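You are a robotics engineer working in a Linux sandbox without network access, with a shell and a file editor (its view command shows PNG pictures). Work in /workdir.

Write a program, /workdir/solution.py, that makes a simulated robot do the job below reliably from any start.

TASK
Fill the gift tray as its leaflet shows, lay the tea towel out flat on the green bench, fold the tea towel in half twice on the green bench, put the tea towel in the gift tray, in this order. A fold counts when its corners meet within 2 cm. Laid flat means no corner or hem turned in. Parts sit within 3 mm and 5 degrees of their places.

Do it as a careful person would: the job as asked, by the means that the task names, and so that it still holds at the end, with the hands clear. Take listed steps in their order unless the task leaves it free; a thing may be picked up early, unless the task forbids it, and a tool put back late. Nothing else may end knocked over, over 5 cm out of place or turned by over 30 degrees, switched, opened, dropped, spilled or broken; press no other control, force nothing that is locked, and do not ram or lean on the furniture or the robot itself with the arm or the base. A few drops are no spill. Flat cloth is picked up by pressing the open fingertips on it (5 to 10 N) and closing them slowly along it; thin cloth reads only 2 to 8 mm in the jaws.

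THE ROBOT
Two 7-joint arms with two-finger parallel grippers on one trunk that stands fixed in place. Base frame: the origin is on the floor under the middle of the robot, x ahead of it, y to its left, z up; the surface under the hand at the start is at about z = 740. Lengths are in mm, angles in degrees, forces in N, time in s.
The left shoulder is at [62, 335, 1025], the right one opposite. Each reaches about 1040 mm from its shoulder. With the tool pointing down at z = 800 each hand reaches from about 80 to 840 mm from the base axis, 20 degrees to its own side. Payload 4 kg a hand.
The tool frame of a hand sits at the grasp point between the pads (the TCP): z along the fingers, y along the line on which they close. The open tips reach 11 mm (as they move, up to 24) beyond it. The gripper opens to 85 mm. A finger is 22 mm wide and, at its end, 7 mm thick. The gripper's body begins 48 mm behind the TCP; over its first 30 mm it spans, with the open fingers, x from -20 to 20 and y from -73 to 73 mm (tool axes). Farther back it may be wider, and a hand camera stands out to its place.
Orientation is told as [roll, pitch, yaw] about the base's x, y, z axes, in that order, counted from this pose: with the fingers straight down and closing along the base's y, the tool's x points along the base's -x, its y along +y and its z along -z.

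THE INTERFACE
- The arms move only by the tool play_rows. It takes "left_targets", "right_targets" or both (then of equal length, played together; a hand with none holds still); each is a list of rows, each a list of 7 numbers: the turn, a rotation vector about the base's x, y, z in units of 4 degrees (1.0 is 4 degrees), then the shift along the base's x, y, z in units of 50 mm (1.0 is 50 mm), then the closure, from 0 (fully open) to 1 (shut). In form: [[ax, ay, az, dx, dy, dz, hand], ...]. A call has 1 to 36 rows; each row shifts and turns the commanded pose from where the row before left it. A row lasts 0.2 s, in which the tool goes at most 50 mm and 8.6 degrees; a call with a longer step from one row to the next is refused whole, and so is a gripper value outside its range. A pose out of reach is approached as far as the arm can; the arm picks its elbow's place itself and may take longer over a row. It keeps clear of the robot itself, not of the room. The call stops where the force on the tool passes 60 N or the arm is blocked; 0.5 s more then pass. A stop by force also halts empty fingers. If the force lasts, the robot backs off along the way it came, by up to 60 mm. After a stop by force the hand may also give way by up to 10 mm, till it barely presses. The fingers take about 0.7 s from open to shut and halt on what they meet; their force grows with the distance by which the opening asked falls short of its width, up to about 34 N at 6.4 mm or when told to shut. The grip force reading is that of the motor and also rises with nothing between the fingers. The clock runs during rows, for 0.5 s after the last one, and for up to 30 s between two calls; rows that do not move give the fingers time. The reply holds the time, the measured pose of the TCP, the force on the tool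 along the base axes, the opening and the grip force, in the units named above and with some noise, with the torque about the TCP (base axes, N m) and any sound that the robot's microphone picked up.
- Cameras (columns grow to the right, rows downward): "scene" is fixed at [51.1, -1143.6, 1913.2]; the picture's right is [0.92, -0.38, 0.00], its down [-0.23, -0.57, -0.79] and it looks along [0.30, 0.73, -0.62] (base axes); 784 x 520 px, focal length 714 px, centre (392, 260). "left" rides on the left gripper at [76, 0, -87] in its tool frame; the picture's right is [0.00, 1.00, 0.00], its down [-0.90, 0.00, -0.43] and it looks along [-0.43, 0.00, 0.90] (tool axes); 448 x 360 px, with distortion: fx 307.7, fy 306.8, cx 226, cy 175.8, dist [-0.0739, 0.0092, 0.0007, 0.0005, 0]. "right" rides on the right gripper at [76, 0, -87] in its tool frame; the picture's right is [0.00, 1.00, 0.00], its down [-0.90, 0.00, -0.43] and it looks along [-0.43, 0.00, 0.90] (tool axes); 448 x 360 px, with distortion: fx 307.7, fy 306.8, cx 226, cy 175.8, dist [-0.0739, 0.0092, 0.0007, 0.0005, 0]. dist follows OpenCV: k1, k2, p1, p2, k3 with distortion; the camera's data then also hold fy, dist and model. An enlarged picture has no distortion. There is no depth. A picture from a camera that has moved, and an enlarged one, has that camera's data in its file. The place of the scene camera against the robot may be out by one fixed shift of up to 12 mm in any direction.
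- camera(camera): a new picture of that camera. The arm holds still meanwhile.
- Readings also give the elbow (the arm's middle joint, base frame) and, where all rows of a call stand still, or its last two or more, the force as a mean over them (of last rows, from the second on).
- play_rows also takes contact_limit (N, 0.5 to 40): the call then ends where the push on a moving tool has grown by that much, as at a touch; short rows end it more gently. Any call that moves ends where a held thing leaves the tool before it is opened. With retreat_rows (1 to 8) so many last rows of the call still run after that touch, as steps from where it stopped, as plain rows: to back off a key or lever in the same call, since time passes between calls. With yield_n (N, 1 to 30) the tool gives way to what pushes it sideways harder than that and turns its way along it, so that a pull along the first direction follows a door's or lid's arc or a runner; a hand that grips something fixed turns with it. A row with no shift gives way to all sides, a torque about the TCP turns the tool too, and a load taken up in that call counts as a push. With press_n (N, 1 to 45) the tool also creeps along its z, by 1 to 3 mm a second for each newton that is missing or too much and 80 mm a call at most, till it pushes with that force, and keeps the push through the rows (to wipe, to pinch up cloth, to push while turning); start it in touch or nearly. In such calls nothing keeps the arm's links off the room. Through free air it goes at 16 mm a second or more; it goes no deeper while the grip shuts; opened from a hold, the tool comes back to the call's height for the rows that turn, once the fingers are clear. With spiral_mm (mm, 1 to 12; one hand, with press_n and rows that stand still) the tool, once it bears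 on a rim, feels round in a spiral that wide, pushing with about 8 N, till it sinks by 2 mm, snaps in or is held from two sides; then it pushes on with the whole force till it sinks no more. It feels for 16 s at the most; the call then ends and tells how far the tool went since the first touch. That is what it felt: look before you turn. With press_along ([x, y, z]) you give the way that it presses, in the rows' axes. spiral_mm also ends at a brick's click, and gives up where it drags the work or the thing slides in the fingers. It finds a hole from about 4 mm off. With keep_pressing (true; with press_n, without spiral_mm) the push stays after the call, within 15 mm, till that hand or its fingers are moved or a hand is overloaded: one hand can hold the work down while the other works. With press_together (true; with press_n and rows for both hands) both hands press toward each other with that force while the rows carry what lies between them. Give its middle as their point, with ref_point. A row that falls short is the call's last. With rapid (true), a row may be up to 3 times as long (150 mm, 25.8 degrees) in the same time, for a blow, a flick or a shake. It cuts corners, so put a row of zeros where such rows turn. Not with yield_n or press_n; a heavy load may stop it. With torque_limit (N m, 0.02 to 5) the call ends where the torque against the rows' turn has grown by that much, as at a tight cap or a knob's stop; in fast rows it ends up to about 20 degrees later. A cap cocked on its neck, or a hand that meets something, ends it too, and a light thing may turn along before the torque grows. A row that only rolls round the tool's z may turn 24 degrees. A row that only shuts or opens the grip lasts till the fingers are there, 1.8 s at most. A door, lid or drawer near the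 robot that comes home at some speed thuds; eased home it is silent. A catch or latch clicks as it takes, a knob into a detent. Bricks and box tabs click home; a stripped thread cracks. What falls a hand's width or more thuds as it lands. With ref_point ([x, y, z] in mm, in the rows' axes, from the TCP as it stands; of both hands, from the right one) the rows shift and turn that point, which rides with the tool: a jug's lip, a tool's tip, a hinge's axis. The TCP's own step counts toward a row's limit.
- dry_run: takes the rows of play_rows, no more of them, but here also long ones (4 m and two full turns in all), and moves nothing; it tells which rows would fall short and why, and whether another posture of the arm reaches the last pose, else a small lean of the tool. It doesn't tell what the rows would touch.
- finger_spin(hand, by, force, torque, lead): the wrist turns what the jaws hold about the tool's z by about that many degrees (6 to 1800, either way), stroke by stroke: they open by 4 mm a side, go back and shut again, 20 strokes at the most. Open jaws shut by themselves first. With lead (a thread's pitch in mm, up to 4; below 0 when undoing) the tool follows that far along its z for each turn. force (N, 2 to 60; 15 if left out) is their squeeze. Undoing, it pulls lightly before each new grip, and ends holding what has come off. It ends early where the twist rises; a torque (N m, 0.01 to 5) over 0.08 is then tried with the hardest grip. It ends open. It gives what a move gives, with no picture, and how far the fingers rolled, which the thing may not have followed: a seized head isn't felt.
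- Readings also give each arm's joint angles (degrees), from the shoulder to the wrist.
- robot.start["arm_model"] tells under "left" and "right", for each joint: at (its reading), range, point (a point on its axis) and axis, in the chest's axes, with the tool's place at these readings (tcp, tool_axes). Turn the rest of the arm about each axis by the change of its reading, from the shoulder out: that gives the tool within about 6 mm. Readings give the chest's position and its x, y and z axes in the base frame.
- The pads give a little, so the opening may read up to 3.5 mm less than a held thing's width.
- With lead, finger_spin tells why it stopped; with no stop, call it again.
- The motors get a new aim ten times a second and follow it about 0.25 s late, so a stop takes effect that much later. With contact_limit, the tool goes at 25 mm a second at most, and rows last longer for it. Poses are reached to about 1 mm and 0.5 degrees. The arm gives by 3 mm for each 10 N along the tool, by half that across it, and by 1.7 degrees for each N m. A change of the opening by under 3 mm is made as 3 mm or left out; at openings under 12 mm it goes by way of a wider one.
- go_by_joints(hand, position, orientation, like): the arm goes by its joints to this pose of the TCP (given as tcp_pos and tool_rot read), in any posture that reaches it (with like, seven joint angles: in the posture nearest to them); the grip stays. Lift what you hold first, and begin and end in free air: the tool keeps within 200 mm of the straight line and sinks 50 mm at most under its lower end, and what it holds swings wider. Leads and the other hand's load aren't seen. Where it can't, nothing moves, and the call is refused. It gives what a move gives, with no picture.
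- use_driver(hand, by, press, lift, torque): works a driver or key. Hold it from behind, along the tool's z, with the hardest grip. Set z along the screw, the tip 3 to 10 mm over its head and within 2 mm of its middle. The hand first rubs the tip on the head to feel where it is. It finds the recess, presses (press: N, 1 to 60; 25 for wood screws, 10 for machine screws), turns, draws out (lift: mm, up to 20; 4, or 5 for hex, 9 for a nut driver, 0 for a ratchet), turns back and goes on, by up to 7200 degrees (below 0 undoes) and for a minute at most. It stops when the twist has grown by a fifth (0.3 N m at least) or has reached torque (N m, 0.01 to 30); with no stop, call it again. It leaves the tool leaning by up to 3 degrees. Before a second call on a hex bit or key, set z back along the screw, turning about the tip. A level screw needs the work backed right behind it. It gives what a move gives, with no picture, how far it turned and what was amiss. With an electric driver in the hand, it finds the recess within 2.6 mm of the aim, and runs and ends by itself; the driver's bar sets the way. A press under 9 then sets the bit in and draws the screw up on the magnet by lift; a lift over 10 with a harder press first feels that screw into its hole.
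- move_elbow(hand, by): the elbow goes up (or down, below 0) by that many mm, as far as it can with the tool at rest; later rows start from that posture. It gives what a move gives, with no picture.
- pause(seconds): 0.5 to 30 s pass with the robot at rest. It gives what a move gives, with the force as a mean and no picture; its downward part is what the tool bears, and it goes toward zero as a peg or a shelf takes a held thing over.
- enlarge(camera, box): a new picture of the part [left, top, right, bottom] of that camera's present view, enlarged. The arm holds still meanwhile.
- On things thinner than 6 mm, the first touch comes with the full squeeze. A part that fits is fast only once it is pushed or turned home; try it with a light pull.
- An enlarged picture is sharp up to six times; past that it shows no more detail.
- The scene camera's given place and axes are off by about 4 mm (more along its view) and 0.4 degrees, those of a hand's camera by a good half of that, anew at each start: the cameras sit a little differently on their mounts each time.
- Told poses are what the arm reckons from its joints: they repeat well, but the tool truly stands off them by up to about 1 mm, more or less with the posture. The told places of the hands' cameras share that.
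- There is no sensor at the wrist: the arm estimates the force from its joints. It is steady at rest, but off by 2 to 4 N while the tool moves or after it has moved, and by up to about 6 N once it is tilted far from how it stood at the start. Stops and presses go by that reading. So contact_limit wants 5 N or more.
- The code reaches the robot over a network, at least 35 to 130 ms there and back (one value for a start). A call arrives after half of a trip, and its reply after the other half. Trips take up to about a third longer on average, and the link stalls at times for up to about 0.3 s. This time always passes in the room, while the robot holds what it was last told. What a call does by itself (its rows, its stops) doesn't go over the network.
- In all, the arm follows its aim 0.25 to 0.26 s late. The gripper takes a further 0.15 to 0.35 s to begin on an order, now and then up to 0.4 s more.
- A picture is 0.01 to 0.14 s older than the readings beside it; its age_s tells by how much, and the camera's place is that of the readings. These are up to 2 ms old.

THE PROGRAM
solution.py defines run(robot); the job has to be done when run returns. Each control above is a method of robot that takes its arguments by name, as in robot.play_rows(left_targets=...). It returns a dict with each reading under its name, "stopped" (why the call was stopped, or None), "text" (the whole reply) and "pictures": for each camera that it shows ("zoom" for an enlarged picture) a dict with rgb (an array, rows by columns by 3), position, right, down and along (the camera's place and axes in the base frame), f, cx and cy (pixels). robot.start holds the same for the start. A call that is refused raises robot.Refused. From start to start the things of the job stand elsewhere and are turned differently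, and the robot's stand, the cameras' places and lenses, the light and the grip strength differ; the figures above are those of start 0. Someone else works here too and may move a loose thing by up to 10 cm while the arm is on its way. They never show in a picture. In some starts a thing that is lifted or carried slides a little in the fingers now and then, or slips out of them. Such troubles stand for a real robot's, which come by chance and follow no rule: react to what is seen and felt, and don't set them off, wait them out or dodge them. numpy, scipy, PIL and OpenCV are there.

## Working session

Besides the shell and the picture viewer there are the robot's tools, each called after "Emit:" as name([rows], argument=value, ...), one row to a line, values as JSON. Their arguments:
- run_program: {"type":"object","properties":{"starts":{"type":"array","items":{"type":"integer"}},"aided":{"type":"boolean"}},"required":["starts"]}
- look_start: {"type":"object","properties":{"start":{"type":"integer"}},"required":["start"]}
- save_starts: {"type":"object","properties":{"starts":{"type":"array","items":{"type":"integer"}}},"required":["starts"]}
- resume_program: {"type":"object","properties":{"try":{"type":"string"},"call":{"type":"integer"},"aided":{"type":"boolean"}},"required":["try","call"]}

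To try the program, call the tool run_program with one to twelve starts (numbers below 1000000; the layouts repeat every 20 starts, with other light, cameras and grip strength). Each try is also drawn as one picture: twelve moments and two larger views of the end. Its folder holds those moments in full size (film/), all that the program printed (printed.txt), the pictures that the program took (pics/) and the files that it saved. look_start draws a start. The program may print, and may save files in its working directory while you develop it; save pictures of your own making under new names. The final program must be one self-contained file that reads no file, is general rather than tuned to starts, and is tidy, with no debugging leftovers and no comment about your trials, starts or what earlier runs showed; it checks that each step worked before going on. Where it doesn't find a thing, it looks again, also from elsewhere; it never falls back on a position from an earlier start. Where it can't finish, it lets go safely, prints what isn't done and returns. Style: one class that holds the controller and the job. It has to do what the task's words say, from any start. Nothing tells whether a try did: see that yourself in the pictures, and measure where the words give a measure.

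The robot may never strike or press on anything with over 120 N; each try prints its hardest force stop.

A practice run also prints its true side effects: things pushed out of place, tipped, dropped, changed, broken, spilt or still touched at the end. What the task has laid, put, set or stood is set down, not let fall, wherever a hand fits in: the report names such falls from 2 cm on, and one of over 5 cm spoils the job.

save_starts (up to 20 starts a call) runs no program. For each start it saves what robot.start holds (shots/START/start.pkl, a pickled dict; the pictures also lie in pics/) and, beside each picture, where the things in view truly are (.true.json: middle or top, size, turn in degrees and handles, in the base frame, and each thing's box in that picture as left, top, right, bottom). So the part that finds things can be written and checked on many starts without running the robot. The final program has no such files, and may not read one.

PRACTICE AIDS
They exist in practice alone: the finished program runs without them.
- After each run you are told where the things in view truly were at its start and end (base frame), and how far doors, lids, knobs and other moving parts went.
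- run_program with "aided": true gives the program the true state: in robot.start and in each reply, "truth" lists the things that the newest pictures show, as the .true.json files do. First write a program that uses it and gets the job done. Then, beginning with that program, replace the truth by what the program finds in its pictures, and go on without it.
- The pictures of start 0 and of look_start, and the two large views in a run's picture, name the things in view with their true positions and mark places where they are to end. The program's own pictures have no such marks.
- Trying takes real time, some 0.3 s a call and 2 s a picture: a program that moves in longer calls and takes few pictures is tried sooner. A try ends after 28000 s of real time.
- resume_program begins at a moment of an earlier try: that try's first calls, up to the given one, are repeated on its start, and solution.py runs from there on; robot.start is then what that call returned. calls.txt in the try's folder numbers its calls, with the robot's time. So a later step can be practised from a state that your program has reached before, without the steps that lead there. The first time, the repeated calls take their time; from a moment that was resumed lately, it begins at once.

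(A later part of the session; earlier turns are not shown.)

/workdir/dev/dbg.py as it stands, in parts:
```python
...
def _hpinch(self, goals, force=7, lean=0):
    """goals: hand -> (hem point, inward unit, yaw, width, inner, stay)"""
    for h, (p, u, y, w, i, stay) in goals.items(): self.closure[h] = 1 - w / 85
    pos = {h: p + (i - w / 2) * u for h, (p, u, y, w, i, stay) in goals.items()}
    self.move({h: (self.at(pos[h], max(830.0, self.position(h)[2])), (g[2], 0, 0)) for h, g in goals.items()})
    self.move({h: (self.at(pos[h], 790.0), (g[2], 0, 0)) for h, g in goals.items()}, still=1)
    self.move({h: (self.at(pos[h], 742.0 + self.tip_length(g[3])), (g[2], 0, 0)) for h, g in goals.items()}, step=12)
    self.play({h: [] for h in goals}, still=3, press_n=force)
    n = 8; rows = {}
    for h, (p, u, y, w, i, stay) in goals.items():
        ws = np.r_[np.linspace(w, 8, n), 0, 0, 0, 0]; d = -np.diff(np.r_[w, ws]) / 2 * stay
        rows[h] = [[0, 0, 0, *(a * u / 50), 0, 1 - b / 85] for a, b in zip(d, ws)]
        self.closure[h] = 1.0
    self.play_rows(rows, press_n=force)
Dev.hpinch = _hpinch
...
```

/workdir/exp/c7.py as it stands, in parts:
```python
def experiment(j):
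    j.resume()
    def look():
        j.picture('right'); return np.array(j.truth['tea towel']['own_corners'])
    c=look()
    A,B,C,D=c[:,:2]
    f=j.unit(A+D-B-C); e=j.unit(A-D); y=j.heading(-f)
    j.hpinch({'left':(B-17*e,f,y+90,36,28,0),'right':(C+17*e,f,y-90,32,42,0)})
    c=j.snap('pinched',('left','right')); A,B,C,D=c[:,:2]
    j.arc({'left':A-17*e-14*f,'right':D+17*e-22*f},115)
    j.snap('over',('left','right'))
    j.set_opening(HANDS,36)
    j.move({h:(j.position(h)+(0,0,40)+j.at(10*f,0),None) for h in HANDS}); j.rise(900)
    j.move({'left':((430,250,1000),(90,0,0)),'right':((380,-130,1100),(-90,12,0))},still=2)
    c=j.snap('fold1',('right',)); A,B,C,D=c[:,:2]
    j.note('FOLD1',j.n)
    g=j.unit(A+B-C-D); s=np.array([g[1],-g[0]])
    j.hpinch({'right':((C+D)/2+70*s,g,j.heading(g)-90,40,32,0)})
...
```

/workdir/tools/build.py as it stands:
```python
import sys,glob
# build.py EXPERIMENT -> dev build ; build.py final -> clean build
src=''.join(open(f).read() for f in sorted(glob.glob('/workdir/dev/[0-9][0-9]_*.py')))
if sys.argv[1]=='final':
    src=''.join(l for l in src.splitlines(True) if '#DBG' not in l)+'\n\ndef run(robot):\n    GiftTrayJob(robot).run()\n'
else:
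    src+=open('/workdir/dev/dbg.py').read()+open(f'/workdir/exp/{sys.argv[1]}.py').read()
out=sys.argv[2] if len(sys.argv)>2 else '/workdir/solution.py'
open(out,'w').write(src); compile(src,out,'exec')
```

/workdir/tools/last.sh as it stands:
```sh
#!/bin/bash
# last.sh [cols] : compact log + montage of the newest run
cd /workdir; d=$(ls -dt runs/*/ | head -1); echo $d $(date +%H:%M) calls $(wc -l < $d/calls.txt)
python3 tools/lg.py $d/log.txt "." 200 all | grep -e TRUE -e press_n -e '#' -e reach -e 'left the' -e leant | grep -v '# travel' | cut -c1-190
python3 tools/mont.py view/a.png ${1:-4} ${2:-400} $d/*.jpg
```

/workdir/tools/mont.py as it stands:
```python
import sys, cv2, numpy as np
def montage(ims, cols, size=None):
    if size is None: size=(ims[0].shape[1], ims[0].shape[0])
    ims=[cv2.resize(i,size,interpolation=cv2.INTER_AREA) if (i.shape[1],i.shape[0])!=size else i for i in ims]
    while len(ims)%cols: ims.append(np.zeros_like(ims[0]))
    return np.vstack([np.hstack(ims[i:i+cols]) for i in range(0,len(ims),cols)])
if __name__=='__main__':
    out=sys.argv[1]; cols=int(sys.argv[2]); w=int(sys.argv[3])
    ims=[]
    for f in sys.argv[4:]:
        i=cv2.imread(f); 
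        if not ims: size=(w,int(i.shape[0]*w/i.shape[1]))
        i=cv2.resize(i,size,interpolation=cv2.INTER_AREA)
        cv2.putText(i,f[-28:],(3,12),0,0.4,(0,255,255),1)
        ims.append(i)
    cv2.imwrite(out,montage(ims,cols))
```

View /workdir/view/a.png

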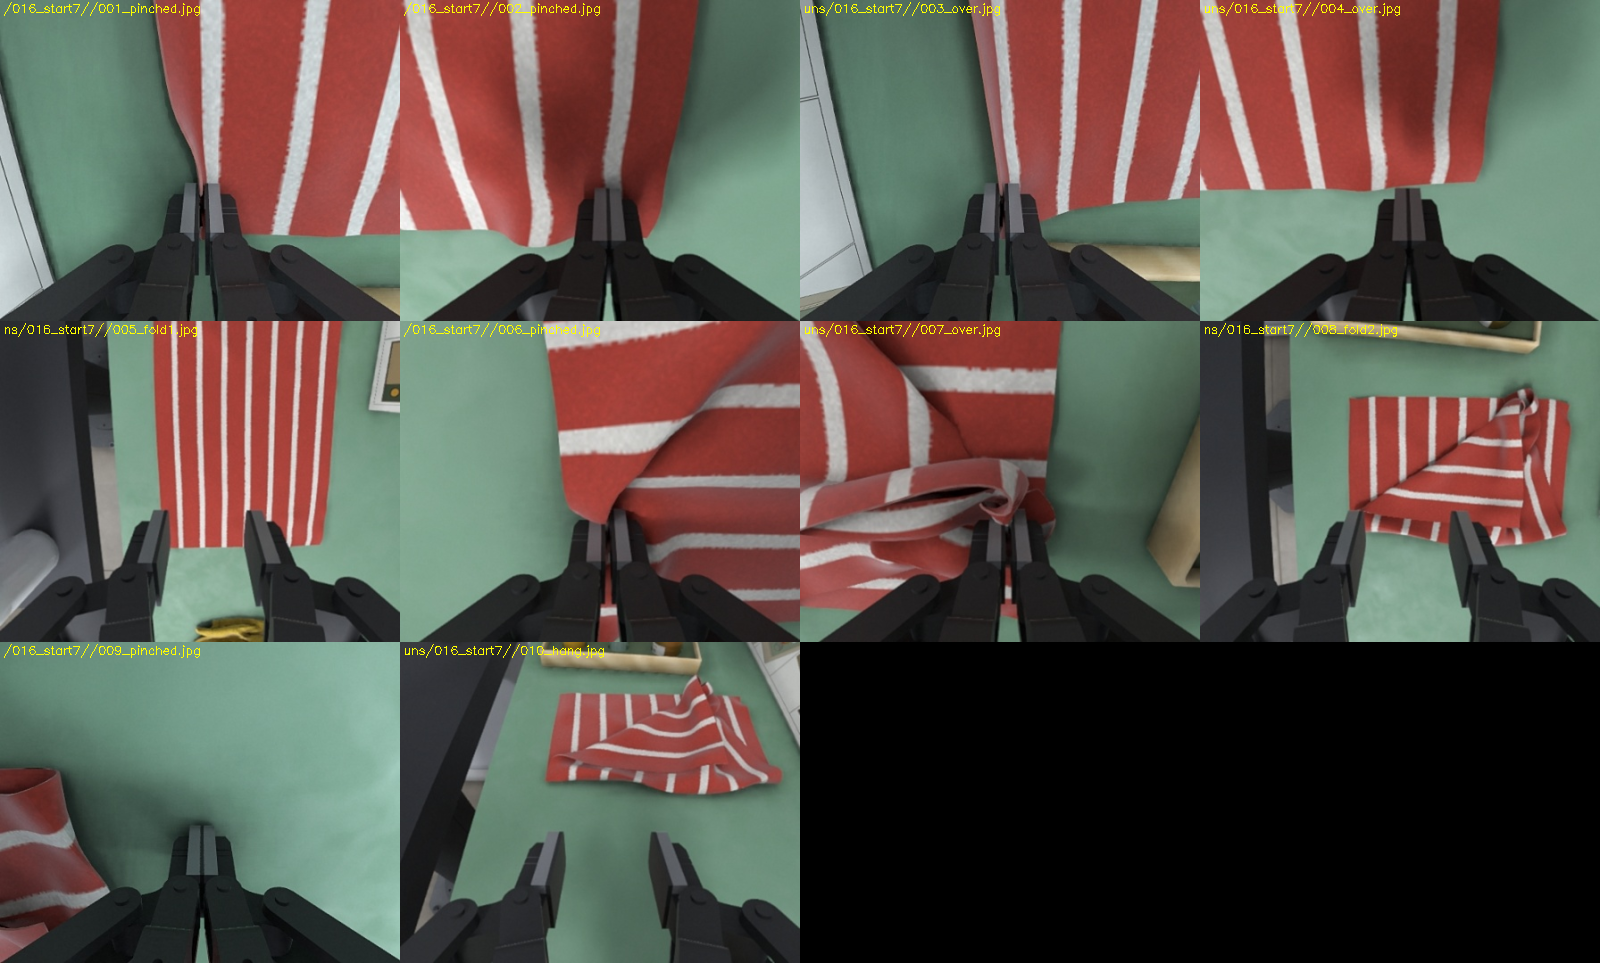

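```bash
cd /workdir && sed -i "s/y-90,32,42,0/y-90,42,32,0/; s/D+17\*e-22\*f/D+17*e-16*f/" exp/c7.py && sed -i "s/^    self.play_rows(rows, press_n=force)$/    self.play_rows(rows, press_n=force)\n    assert all(self.opening(h) > 1 for h in goals)/" dev/dbg.py && python3 tools/build.py c7
```

```text
(no output)
```

Emit:
resume_program(try="runs/015_start7", call=294, aided=true)

```text
start 7: the program ran to its end; ended at 446 s after 39 calls; force stops 0; side effects: gift towel is still touched; picture: runs/017_start7/film.png
truly, at the start (base frame, mm): gift tray middle [419.0, 304.0, 755.0], turned -96.0 degrees; candle tin middle [538.0, 96.0, 761.0], turned -69.0 degrees; match jar middle [608.0, 135.0, 769.0], turned -74.0 degrees; beeswax votive middle [452.0, 69.0, 765.0], turned 117.0 degrees; tin lid middle [286.0, 15.0, 746.0], turned -87.0 degrees; jar cork middle [370.0, 39.0, 751.0], turned 32.0 degrees; tea towel middle [380.0, -123.0, 761.0], its own corners [[476.0, -21.0, 751.0], [485.0, -76.0, 746.0], [312.0, -248.0, 741.0], [407.0, -42.0, 762.0]], 21% lying open; green bench top [588.0, -244.0, 740.0], turned -90.0 degrees; gift tray top [422.0, 342.0, 744.0], turned -96.0 degrees; gift tray leaflet middle [761.0, 136.0, 873.0], turned -94.0 degrees
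truly, at the end (base frame, mm): gift tray middle [419.0, 304.0, 755.0], turned -96.0 degrees; candle tin middle [491.0, 201.0, 769.0], turned -69.0 degrees; match jar middle [406.0, 209.0, 777.0], turned -74.0 degrees; beeswax votive middle [325.0, 217.0, 773.0], turned 117.0 degrees; tin lid middle [491.0, 201.0, 787.0], turned -87.0 degrees; jar cork middle [406.0, 209.0, 808.0], turned 32.0 degrees; tea towel middle [368.0, 26.0, 913.0], its own corners [[302.0, 14.0, 800.0], [299.0, 28.0, 806.0], [330.0, 52.0, 792.0], [347.0, 64.0, 831.0]], 9% lying open; green bench top [588.0, -244.0, 740.0], turned -90.0 degrees; gift tray top [423.0, 342.0, 744.0], turned -96.0 degrees
```

```bash
/workdir/tools/last.sh
```

```text
runs/017_start7/ 18:06 calls 333
[5 t378] {press_n: 7} L p[574.9 89.0 764.2] a[88 0 0] F[0.6 0.4 7.3] o37.2 g1.1 R p[575.3 -301.3 763.6] a[-92 0 0] F[-1.5 -0.7 6.5] o42.0 g1.0
[6 t387] {press_n: 7} L p[575.0 88.0 765.7] a[89 0 0] F[1.9 0.2 6.3] o8.4 g3.8 R p[575.8 -300.9 765.6] a[-92 0 0] F[-2.5 0.7 6.9] o1.9 g9.0
001 002 # TRUE towel [[307, 115, 741], [572, 87, 756], [575, -314, 758], [313, -321, 741]] 0.95 759.0
003 004 # TRUE towel [[297, 122, 741], [321, 95, 760], [328, -317, 760], [307, -307, 741]] 0.45 769.0
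005 # TRUE towel [[302, 119, 741], [283, 95, 741], [265, -303, 741], [294, -308, 741]] 0.5 757.0
# FOLD1 16
[20 t406] {press_n: 7} R p[349.8 -295.2 764.3] a[-2 0 0] F[-2.0 -0.7 6.9] o40.4 g1.0
[21 t414] {press_n: 7} R p[350.0 -295.0 766.1] a[-2 0 0] F[-0.4 1.5 7.2] o8.4 g5.0
006 # TRUE towel [[305, 109, 741], [285, 86, 741], [272, -316, 748], [301, -312, 746]] 0.48 764.0
007 # TRUE towel [[307, 105, 741], [284, 85, 743], [287, 62, 766], [320, 59, 754]] 0.24 782.0
008 # TRUE towel [[306, 105, 741], [282, 85, 743], [287, 130, 744], [329, 116, 774]] 0.26 774.0
# FOLD2 29
[34 t435] {press_n: 7} L p[364.9 -92.5 764.3] a[178 0 0] F[-0.8 -0.3 7.2] o46.8 g1.1
[35 t440] {press_n: 7} L p[365.8 -94.2 767.6] a[178 0 0] F[1.5 -3.1 7.1] o2.9 g24.6
009 # TRUE towel [[307, 92, 741], [282, 75, 744], [295, 118, 747], [325, 92, 768]] 0.26 778.0
010 # TRUE towel [[302, 14, 800], [299, 28, 806], [330, 52, 792], [347, 64, 831]] 0.09 1018.0
# real time 209
```

View /workdir/view/a.png

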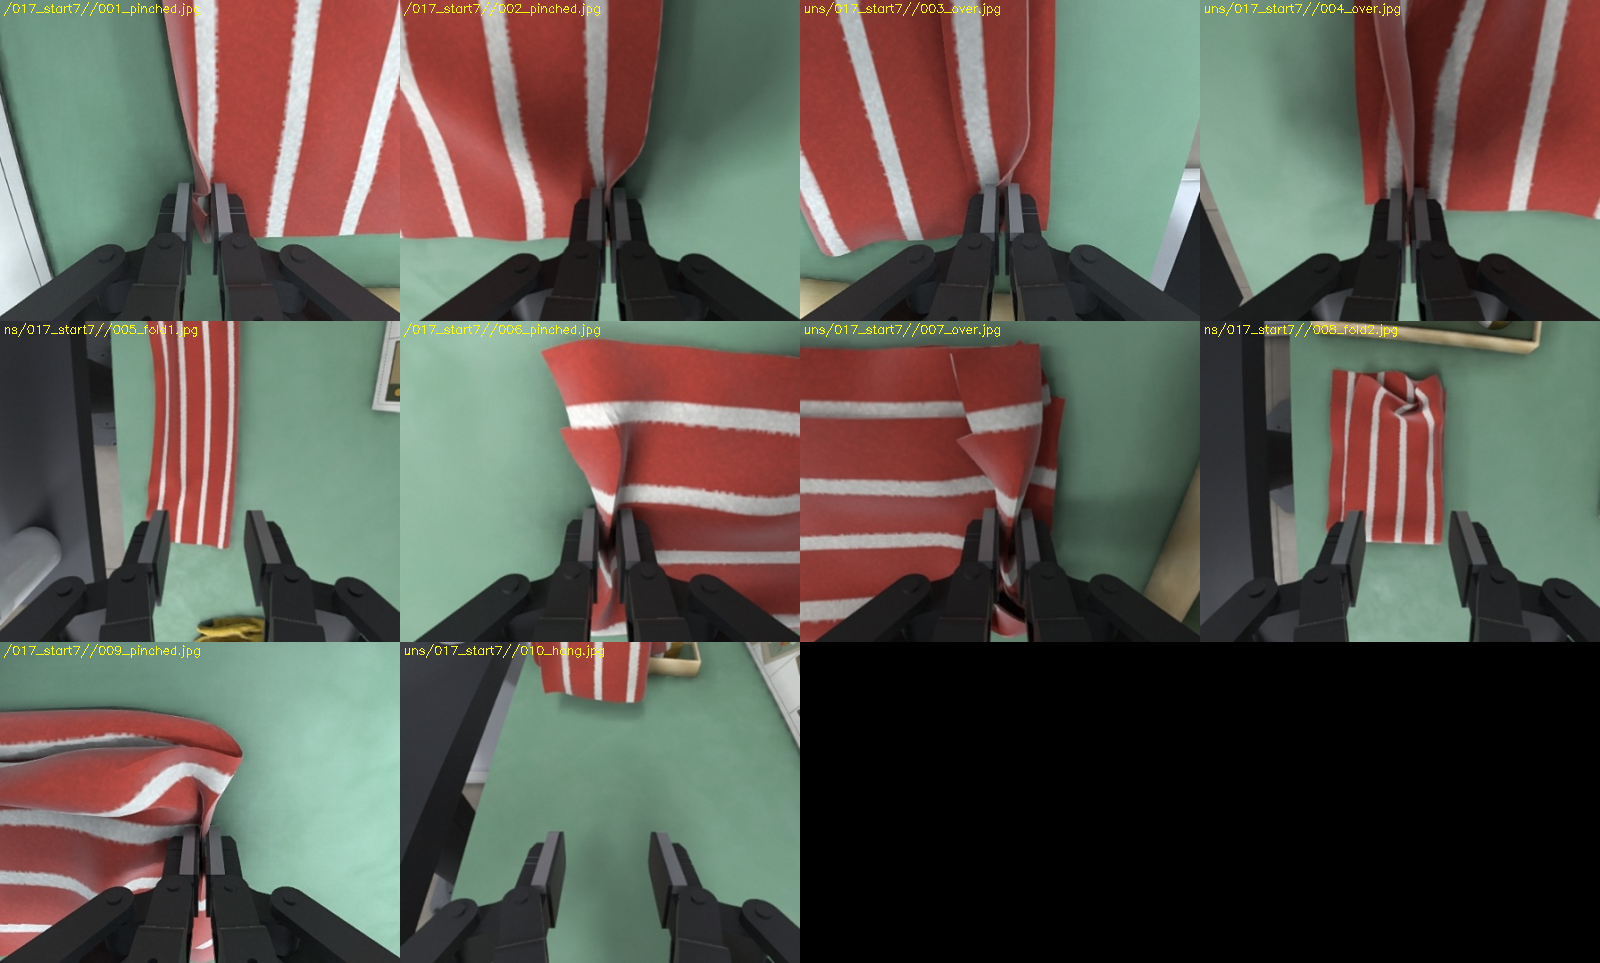

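```bash
cd /workdir && wc -l dev/* exp/* tools/* && cat dev/10_head.py dev/20_arms.py
```

```text
   53 dev/10_head.py
  142 dev/20_arms.py
  288 dev/30_see.py
   83 dev/40_room.py
  230 dev/50_fill.py
   53 dev/base0.py
  106 dev/dbg.py
   19 exp/c1.py
   24 exp/c2.py
   36 exp/c3.py
   40 exp/c4.py
   18 exp/c5.py
   18 exp/c6.py
   33 exp/c7.py
    4 exp/fill.py
    1 exp/none.py
   18 exp/survey.py
    9 tools/build.py
   20 tools/geo.py
    5 tools/last.sh
   20 tools/lg.py
   16 tools/mont.py
   15 tools/off.py
   12 tools/truth.py
 1263 total
"""Fill the gift tray, then spread the tea towel, fold it twice and lay it in the tray.

Lengths are in mm and angles in degrees, in the robot's base frame. A hand's attitude is
(yaw, tilt, lean): a turn about the vertical, about the line on which the fingers close and
across that line. All seeing is done with the cameras on the hands.
"""
from collections import namedtuple

import cv2
import numpy as np
from scipy import ndimage, optimize
from scipy.spatial.transform import Rotation

BENCH = 740.0
HANDS = ("left", "right")
SHOULDER = {"left": np.array([62.0, 335.0, 1025.0]), "right": np.array([62.0, -335.0, 1025.0])}
CAMERA = np.array([76.0, 0.0, -87.0])  # in the tool frame
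CAMERA_PITCH = 25.5
WRIST = 309.0  # from the TCP back to the wrist's bend
FULL_OPENING = 85.0
TIP_FRONT = 8.7  # where the camera sees the fingertips' rounded front edge, along the tool's x
HOME = {  # position, attitude and joint angles
    "left": ((450.0, 240.0, 1110.0), (90.0, 0.0, 0.0), (22.0, 11.0, 12.0, 84.0, -2.0, 85.0, 77.0)),
    "right": ((470.0, -170.0, 1110.0), (-90.0, 0.0, 0.0), (24.0, 16.0, 0.0, 78.0, 0.0, 86.0, 66.0)),
}
DOWN = np.diag([-1.0, 1.0, -1.0])
UP = np.array([0.0, 0.0, 1.0])

# The map of the bench: cell [i, j] lies at MAP_ORIGIN + CELL * (i, j).
MAP_ORIGIN, MAP_SHAPE, CELL = np.array([140.0, -720.0]), (430, 690), 2.0

# A tint is (log red/green, log blue/green) less that of the bench.
WOOD = (0.38, -0.08)

# rings: (radius, depth under the top) of the edges seen from above; grip: how far the
# fingertips come down the side; spot: radius and depth of the patch that has the tint.
Part = namedtuple("Part", "radius height grip rings tint spot")
PARTS = {
    "tin": Part(25.0, 42.0, 19.0, ((25.0, 0.0),), (0.26, 0.10), (22.0, 3.0)),
    "lid": Part(28.5, 12.0, 9.0, ((28.0, 0.3),), (0.50, -0.30), (26.0, 0.0)),
    "jar": Part(17.0, 58.0, 24.0, ((17.0, 0.3), (14.5, 0.3)), (0.85, 0.14), (9.0, 12.0)),
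    "cork": Part(16.5, 22.0, 9.0, ((16.2, 0.3), (16.5, 11.0)), (0.45, -0.12), (14.0, 3.0)),
    "votive": Part(20.0, 40.0, 21.0, ((20.0, 0.0),), (0.46, -0.82), (18.0, 10.0)),
}

# The tray's first axis points from its middle to the insert with the wells.
TRAY_HALF, TRAY_HEIGHT, TRAY_FLOOR, INSERT_TOP, INSERT_EDGE = 140.0, 30.0, 4.0, 22.0, 60.0
WELLS = {"tin": ((97.0, 81.0), 26.3), "jar": ((97.0, -4.5), 17.7), "votive": ((97.0, -85.0), 21.2)}
CHAMFER = 1.6

# The leaflet's steps: a part, the well it goes to, and for a closure the part that it is pressed on.
STEPS = (("tin", "tin", None), ("lid", "tin", "tin"), ("jar", "jar", None), ("cork", "jar", "jar"), ("votive", "votive", None))
SEAT = {"tin": 8.0, "lid": 41.0, "jar": 8.0, "cork": 56.0, "votive": 8.0}  # each part's foot over the bench when it is home


class Failed(Exception):
    """A step that could not be done."""


class GiftTrayJob:
    def __init__(self, robot):
        self.robot = robot
        self.state = robot.start
        self.closure = {hand: 0.0 for hand in HANDS}
        self.mount_error = {hand: np.zeros(3) for hand in HANDS}
        self.bench_tint = {}
        self.grid = MAP_ORIGIN + CELL * np.stack(np.indices(MAP_SHAPE), -1)
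        self.places = {}
        self.placed = []
        self.load = np.zeros((0, 3))
        self.clicked = False
        self.tray = None
        self.heights = None

    # ------------------------------------------------------------------ moving

    def call(self, control, **arguments):
        reply = getattr(self.robot, control)(**arguments)
        if "left_tcp_pos" in reply:
            self.state = reply
            self.clicked |= any(word in str(reply.get("heard", "")) for word in ("snap", "click"))
        return reply

    def position(self, hand):
        return np.array(self.state[hand + "_tcp_pos"], float)

    def axes(self, hand):
        return Rotation.from_euler("xyz", self.state[hand + "_tool_rot"], degrees=True).as_matrix() @ DOWN

    def attitude(self, hand):
        return np.array(self.state[hand + "_tool_rot"][::-1], float)

    def opening(self, hand):
        return self.state[hand + "_opening"]

    @staticmethod
    def axes_of(attitude):
        return Rotation.from_euler("xyz", np.asarray(attitude, float)[..., ::-1], degrees=True).as_matrix() @ DOWN

    @staticmethod
    def wrap(angle):
        return (angle + 180.0) % 360.0 - 180.0

    @staticmethod
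    def heading(vector):
        return np.degrees(np.arctan2(vector[1], vector[0]))

    @staticmethod
    def direction(angle):
        return np.array([np.cos(np.radians(angle)), np.sin(np.radians(angle))])

    @staticmethod
    def unit(vector):
        return np.asarray(vector, float) / max(np.linalg.norm(vector), 1e-9)

    @staticmethod
    def at(point, height):
        return np.array([point[0], point[1], height], float)

    @staticmethod
    def other(hand):
        return "right" if hand == "left" else "left"

    def free_yaw(self, hand, position, yaw):
        """The yaw counted from the middle of the range that the last joint has at this place."""
        middle = self.heading(position[:2] - SHOULDER[hand][:2]) + (192.0 if hand == "left" else -192.0)
        return self.wrap(yaw - middle)

    def yaw_change(self, hand, position, yaw):
        """The turn that leads to this yaw at this place and keeps the last joint in its range."""
        here, now = self.position(hand), self.attitude(hand)[0]
        swing = self.wrap(self.heading(position[:2] - SHOULDER[hand][:2]) - self.heading(here[:2] - SHOULDER[hand][:2]))
        joint = self.state[hand + "_joint angles"][6] * (-1.0 if hand == "left" else 1.0)
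        turns = self.wrap(yaw - now) + np.array([0.0, -360.0, 360.0])
        return turns[np.argmin(np.maximum(np.abs(joint + turns - swing), 160.0) + 0.01 * np.abs(turns))]

    def reaches(self, hand, position, attitude):
        """Whether the arm has this pose well within its range."""
        wrist = position - WRIST * self.axes_of(attitude)[:, 2] - SHOULDER[hand]
        return 265.0 < np.linalg.norm(wrist) < 715.0 and abs(self.free_yaw(hand, position, attitude[0])) < 145.0

    def play(self, paths, still=0, **options):
        """Takes each hand through its list of (position, attitude) poses, one pose a row."""
        rows = {}
        for hand, path in paths.items():
            position, axes, rows[hand] = self.position(hand), self.axes(hand), []
            for target, attitude in path:
                turned = self.axes_of(attitude)
                turn = np.degrees(Rotation.from_matrix(turned @ axes.T).as_rotvec())
                rows[hand].append([*(turn / 4.0), *((target - position) / 50.0), self.closure[hand]])
                position, axes = target, turned
            rows[hand] += [[0.0] * 6 + [self.closure[hand]]] * still
        return self.play_rows(rows, **options)

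    def play_rows(self, rows, **options):
        count = len(next(iter(rows.values())))
        size = int(np.ceil(count / np.ceil(count / 36)))
        for first in range(0, count, size):
            targets = {hand + "_targets": np.array(part[first:first + size], float).tolist() for hand, part in rows.items()}
            reply = self.call("play_rows", **targets, **options)
            if reply["stopped"]:
                break
        return reply

    def move(self, goals, step=45.0, still=0, **options):
        """Moves the hands together on straight lines; a goal is (position, attitude), None keeps either."""
        spans, count = {}, 1
        for hand, (position, attitude) in goals.items():
            here, now = self.position(hand), self.attitude(hand)
            position = here if position is None else np.asarray(position, float)
            turn = np.zeros(3)
            if attitude is not None:
                turn = np.array([self.yaw_change(hand, position, attitude[0]), *(np.array(attitude[1:]) - now[1:])])
            spans[hand] = here, position - here, now, turn
            sweep = np.hypot(abs(turn[0]) + 0.5 * abs(turn[2]), np.abs(turn[1:]).sum())
            count = max(count, int(np.ceil(max(np.linalg.norm(position - here) / step, sweep / 8.0))))
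        parts = np.arange(1, count + 1) / count
        paths = {hand: [(here + part * shift, now + part * turn) for part in parts] for hand, (here, shift, now, turn) in spans.items()}
        return self.play(paths, still, **options)

    def go(self, hand, position=None, attitude=None, **options):
        return self.move({hand: (position, attitude)}, **options)

    def shift(self, hand, by, **options):
        return self.go(hand, self.position(hand) + by, **options)

    def settle(self, *hands):
        return self.play({hand: [] for hand in hands}, still=2)

    def set_opening(self, hands, width, rows=1):
        """Takes the fingers to this width, in as many rows."""
        target = float(np.clip(1.0 - width / FULL_OPENING, 0.0, 1.0))
        steps = {hand: np.linspace(1.0 - min(self.opening(hand) / FULL_OPENING, 1.0), target, rows + 1)[1:] for hand in hands}
        self.closure.update({hand: target for hand in hands})
        return self.play_rows({hand: [[0.0] * 6 + [value] for value in steps[hand]] for hand in hands})
```

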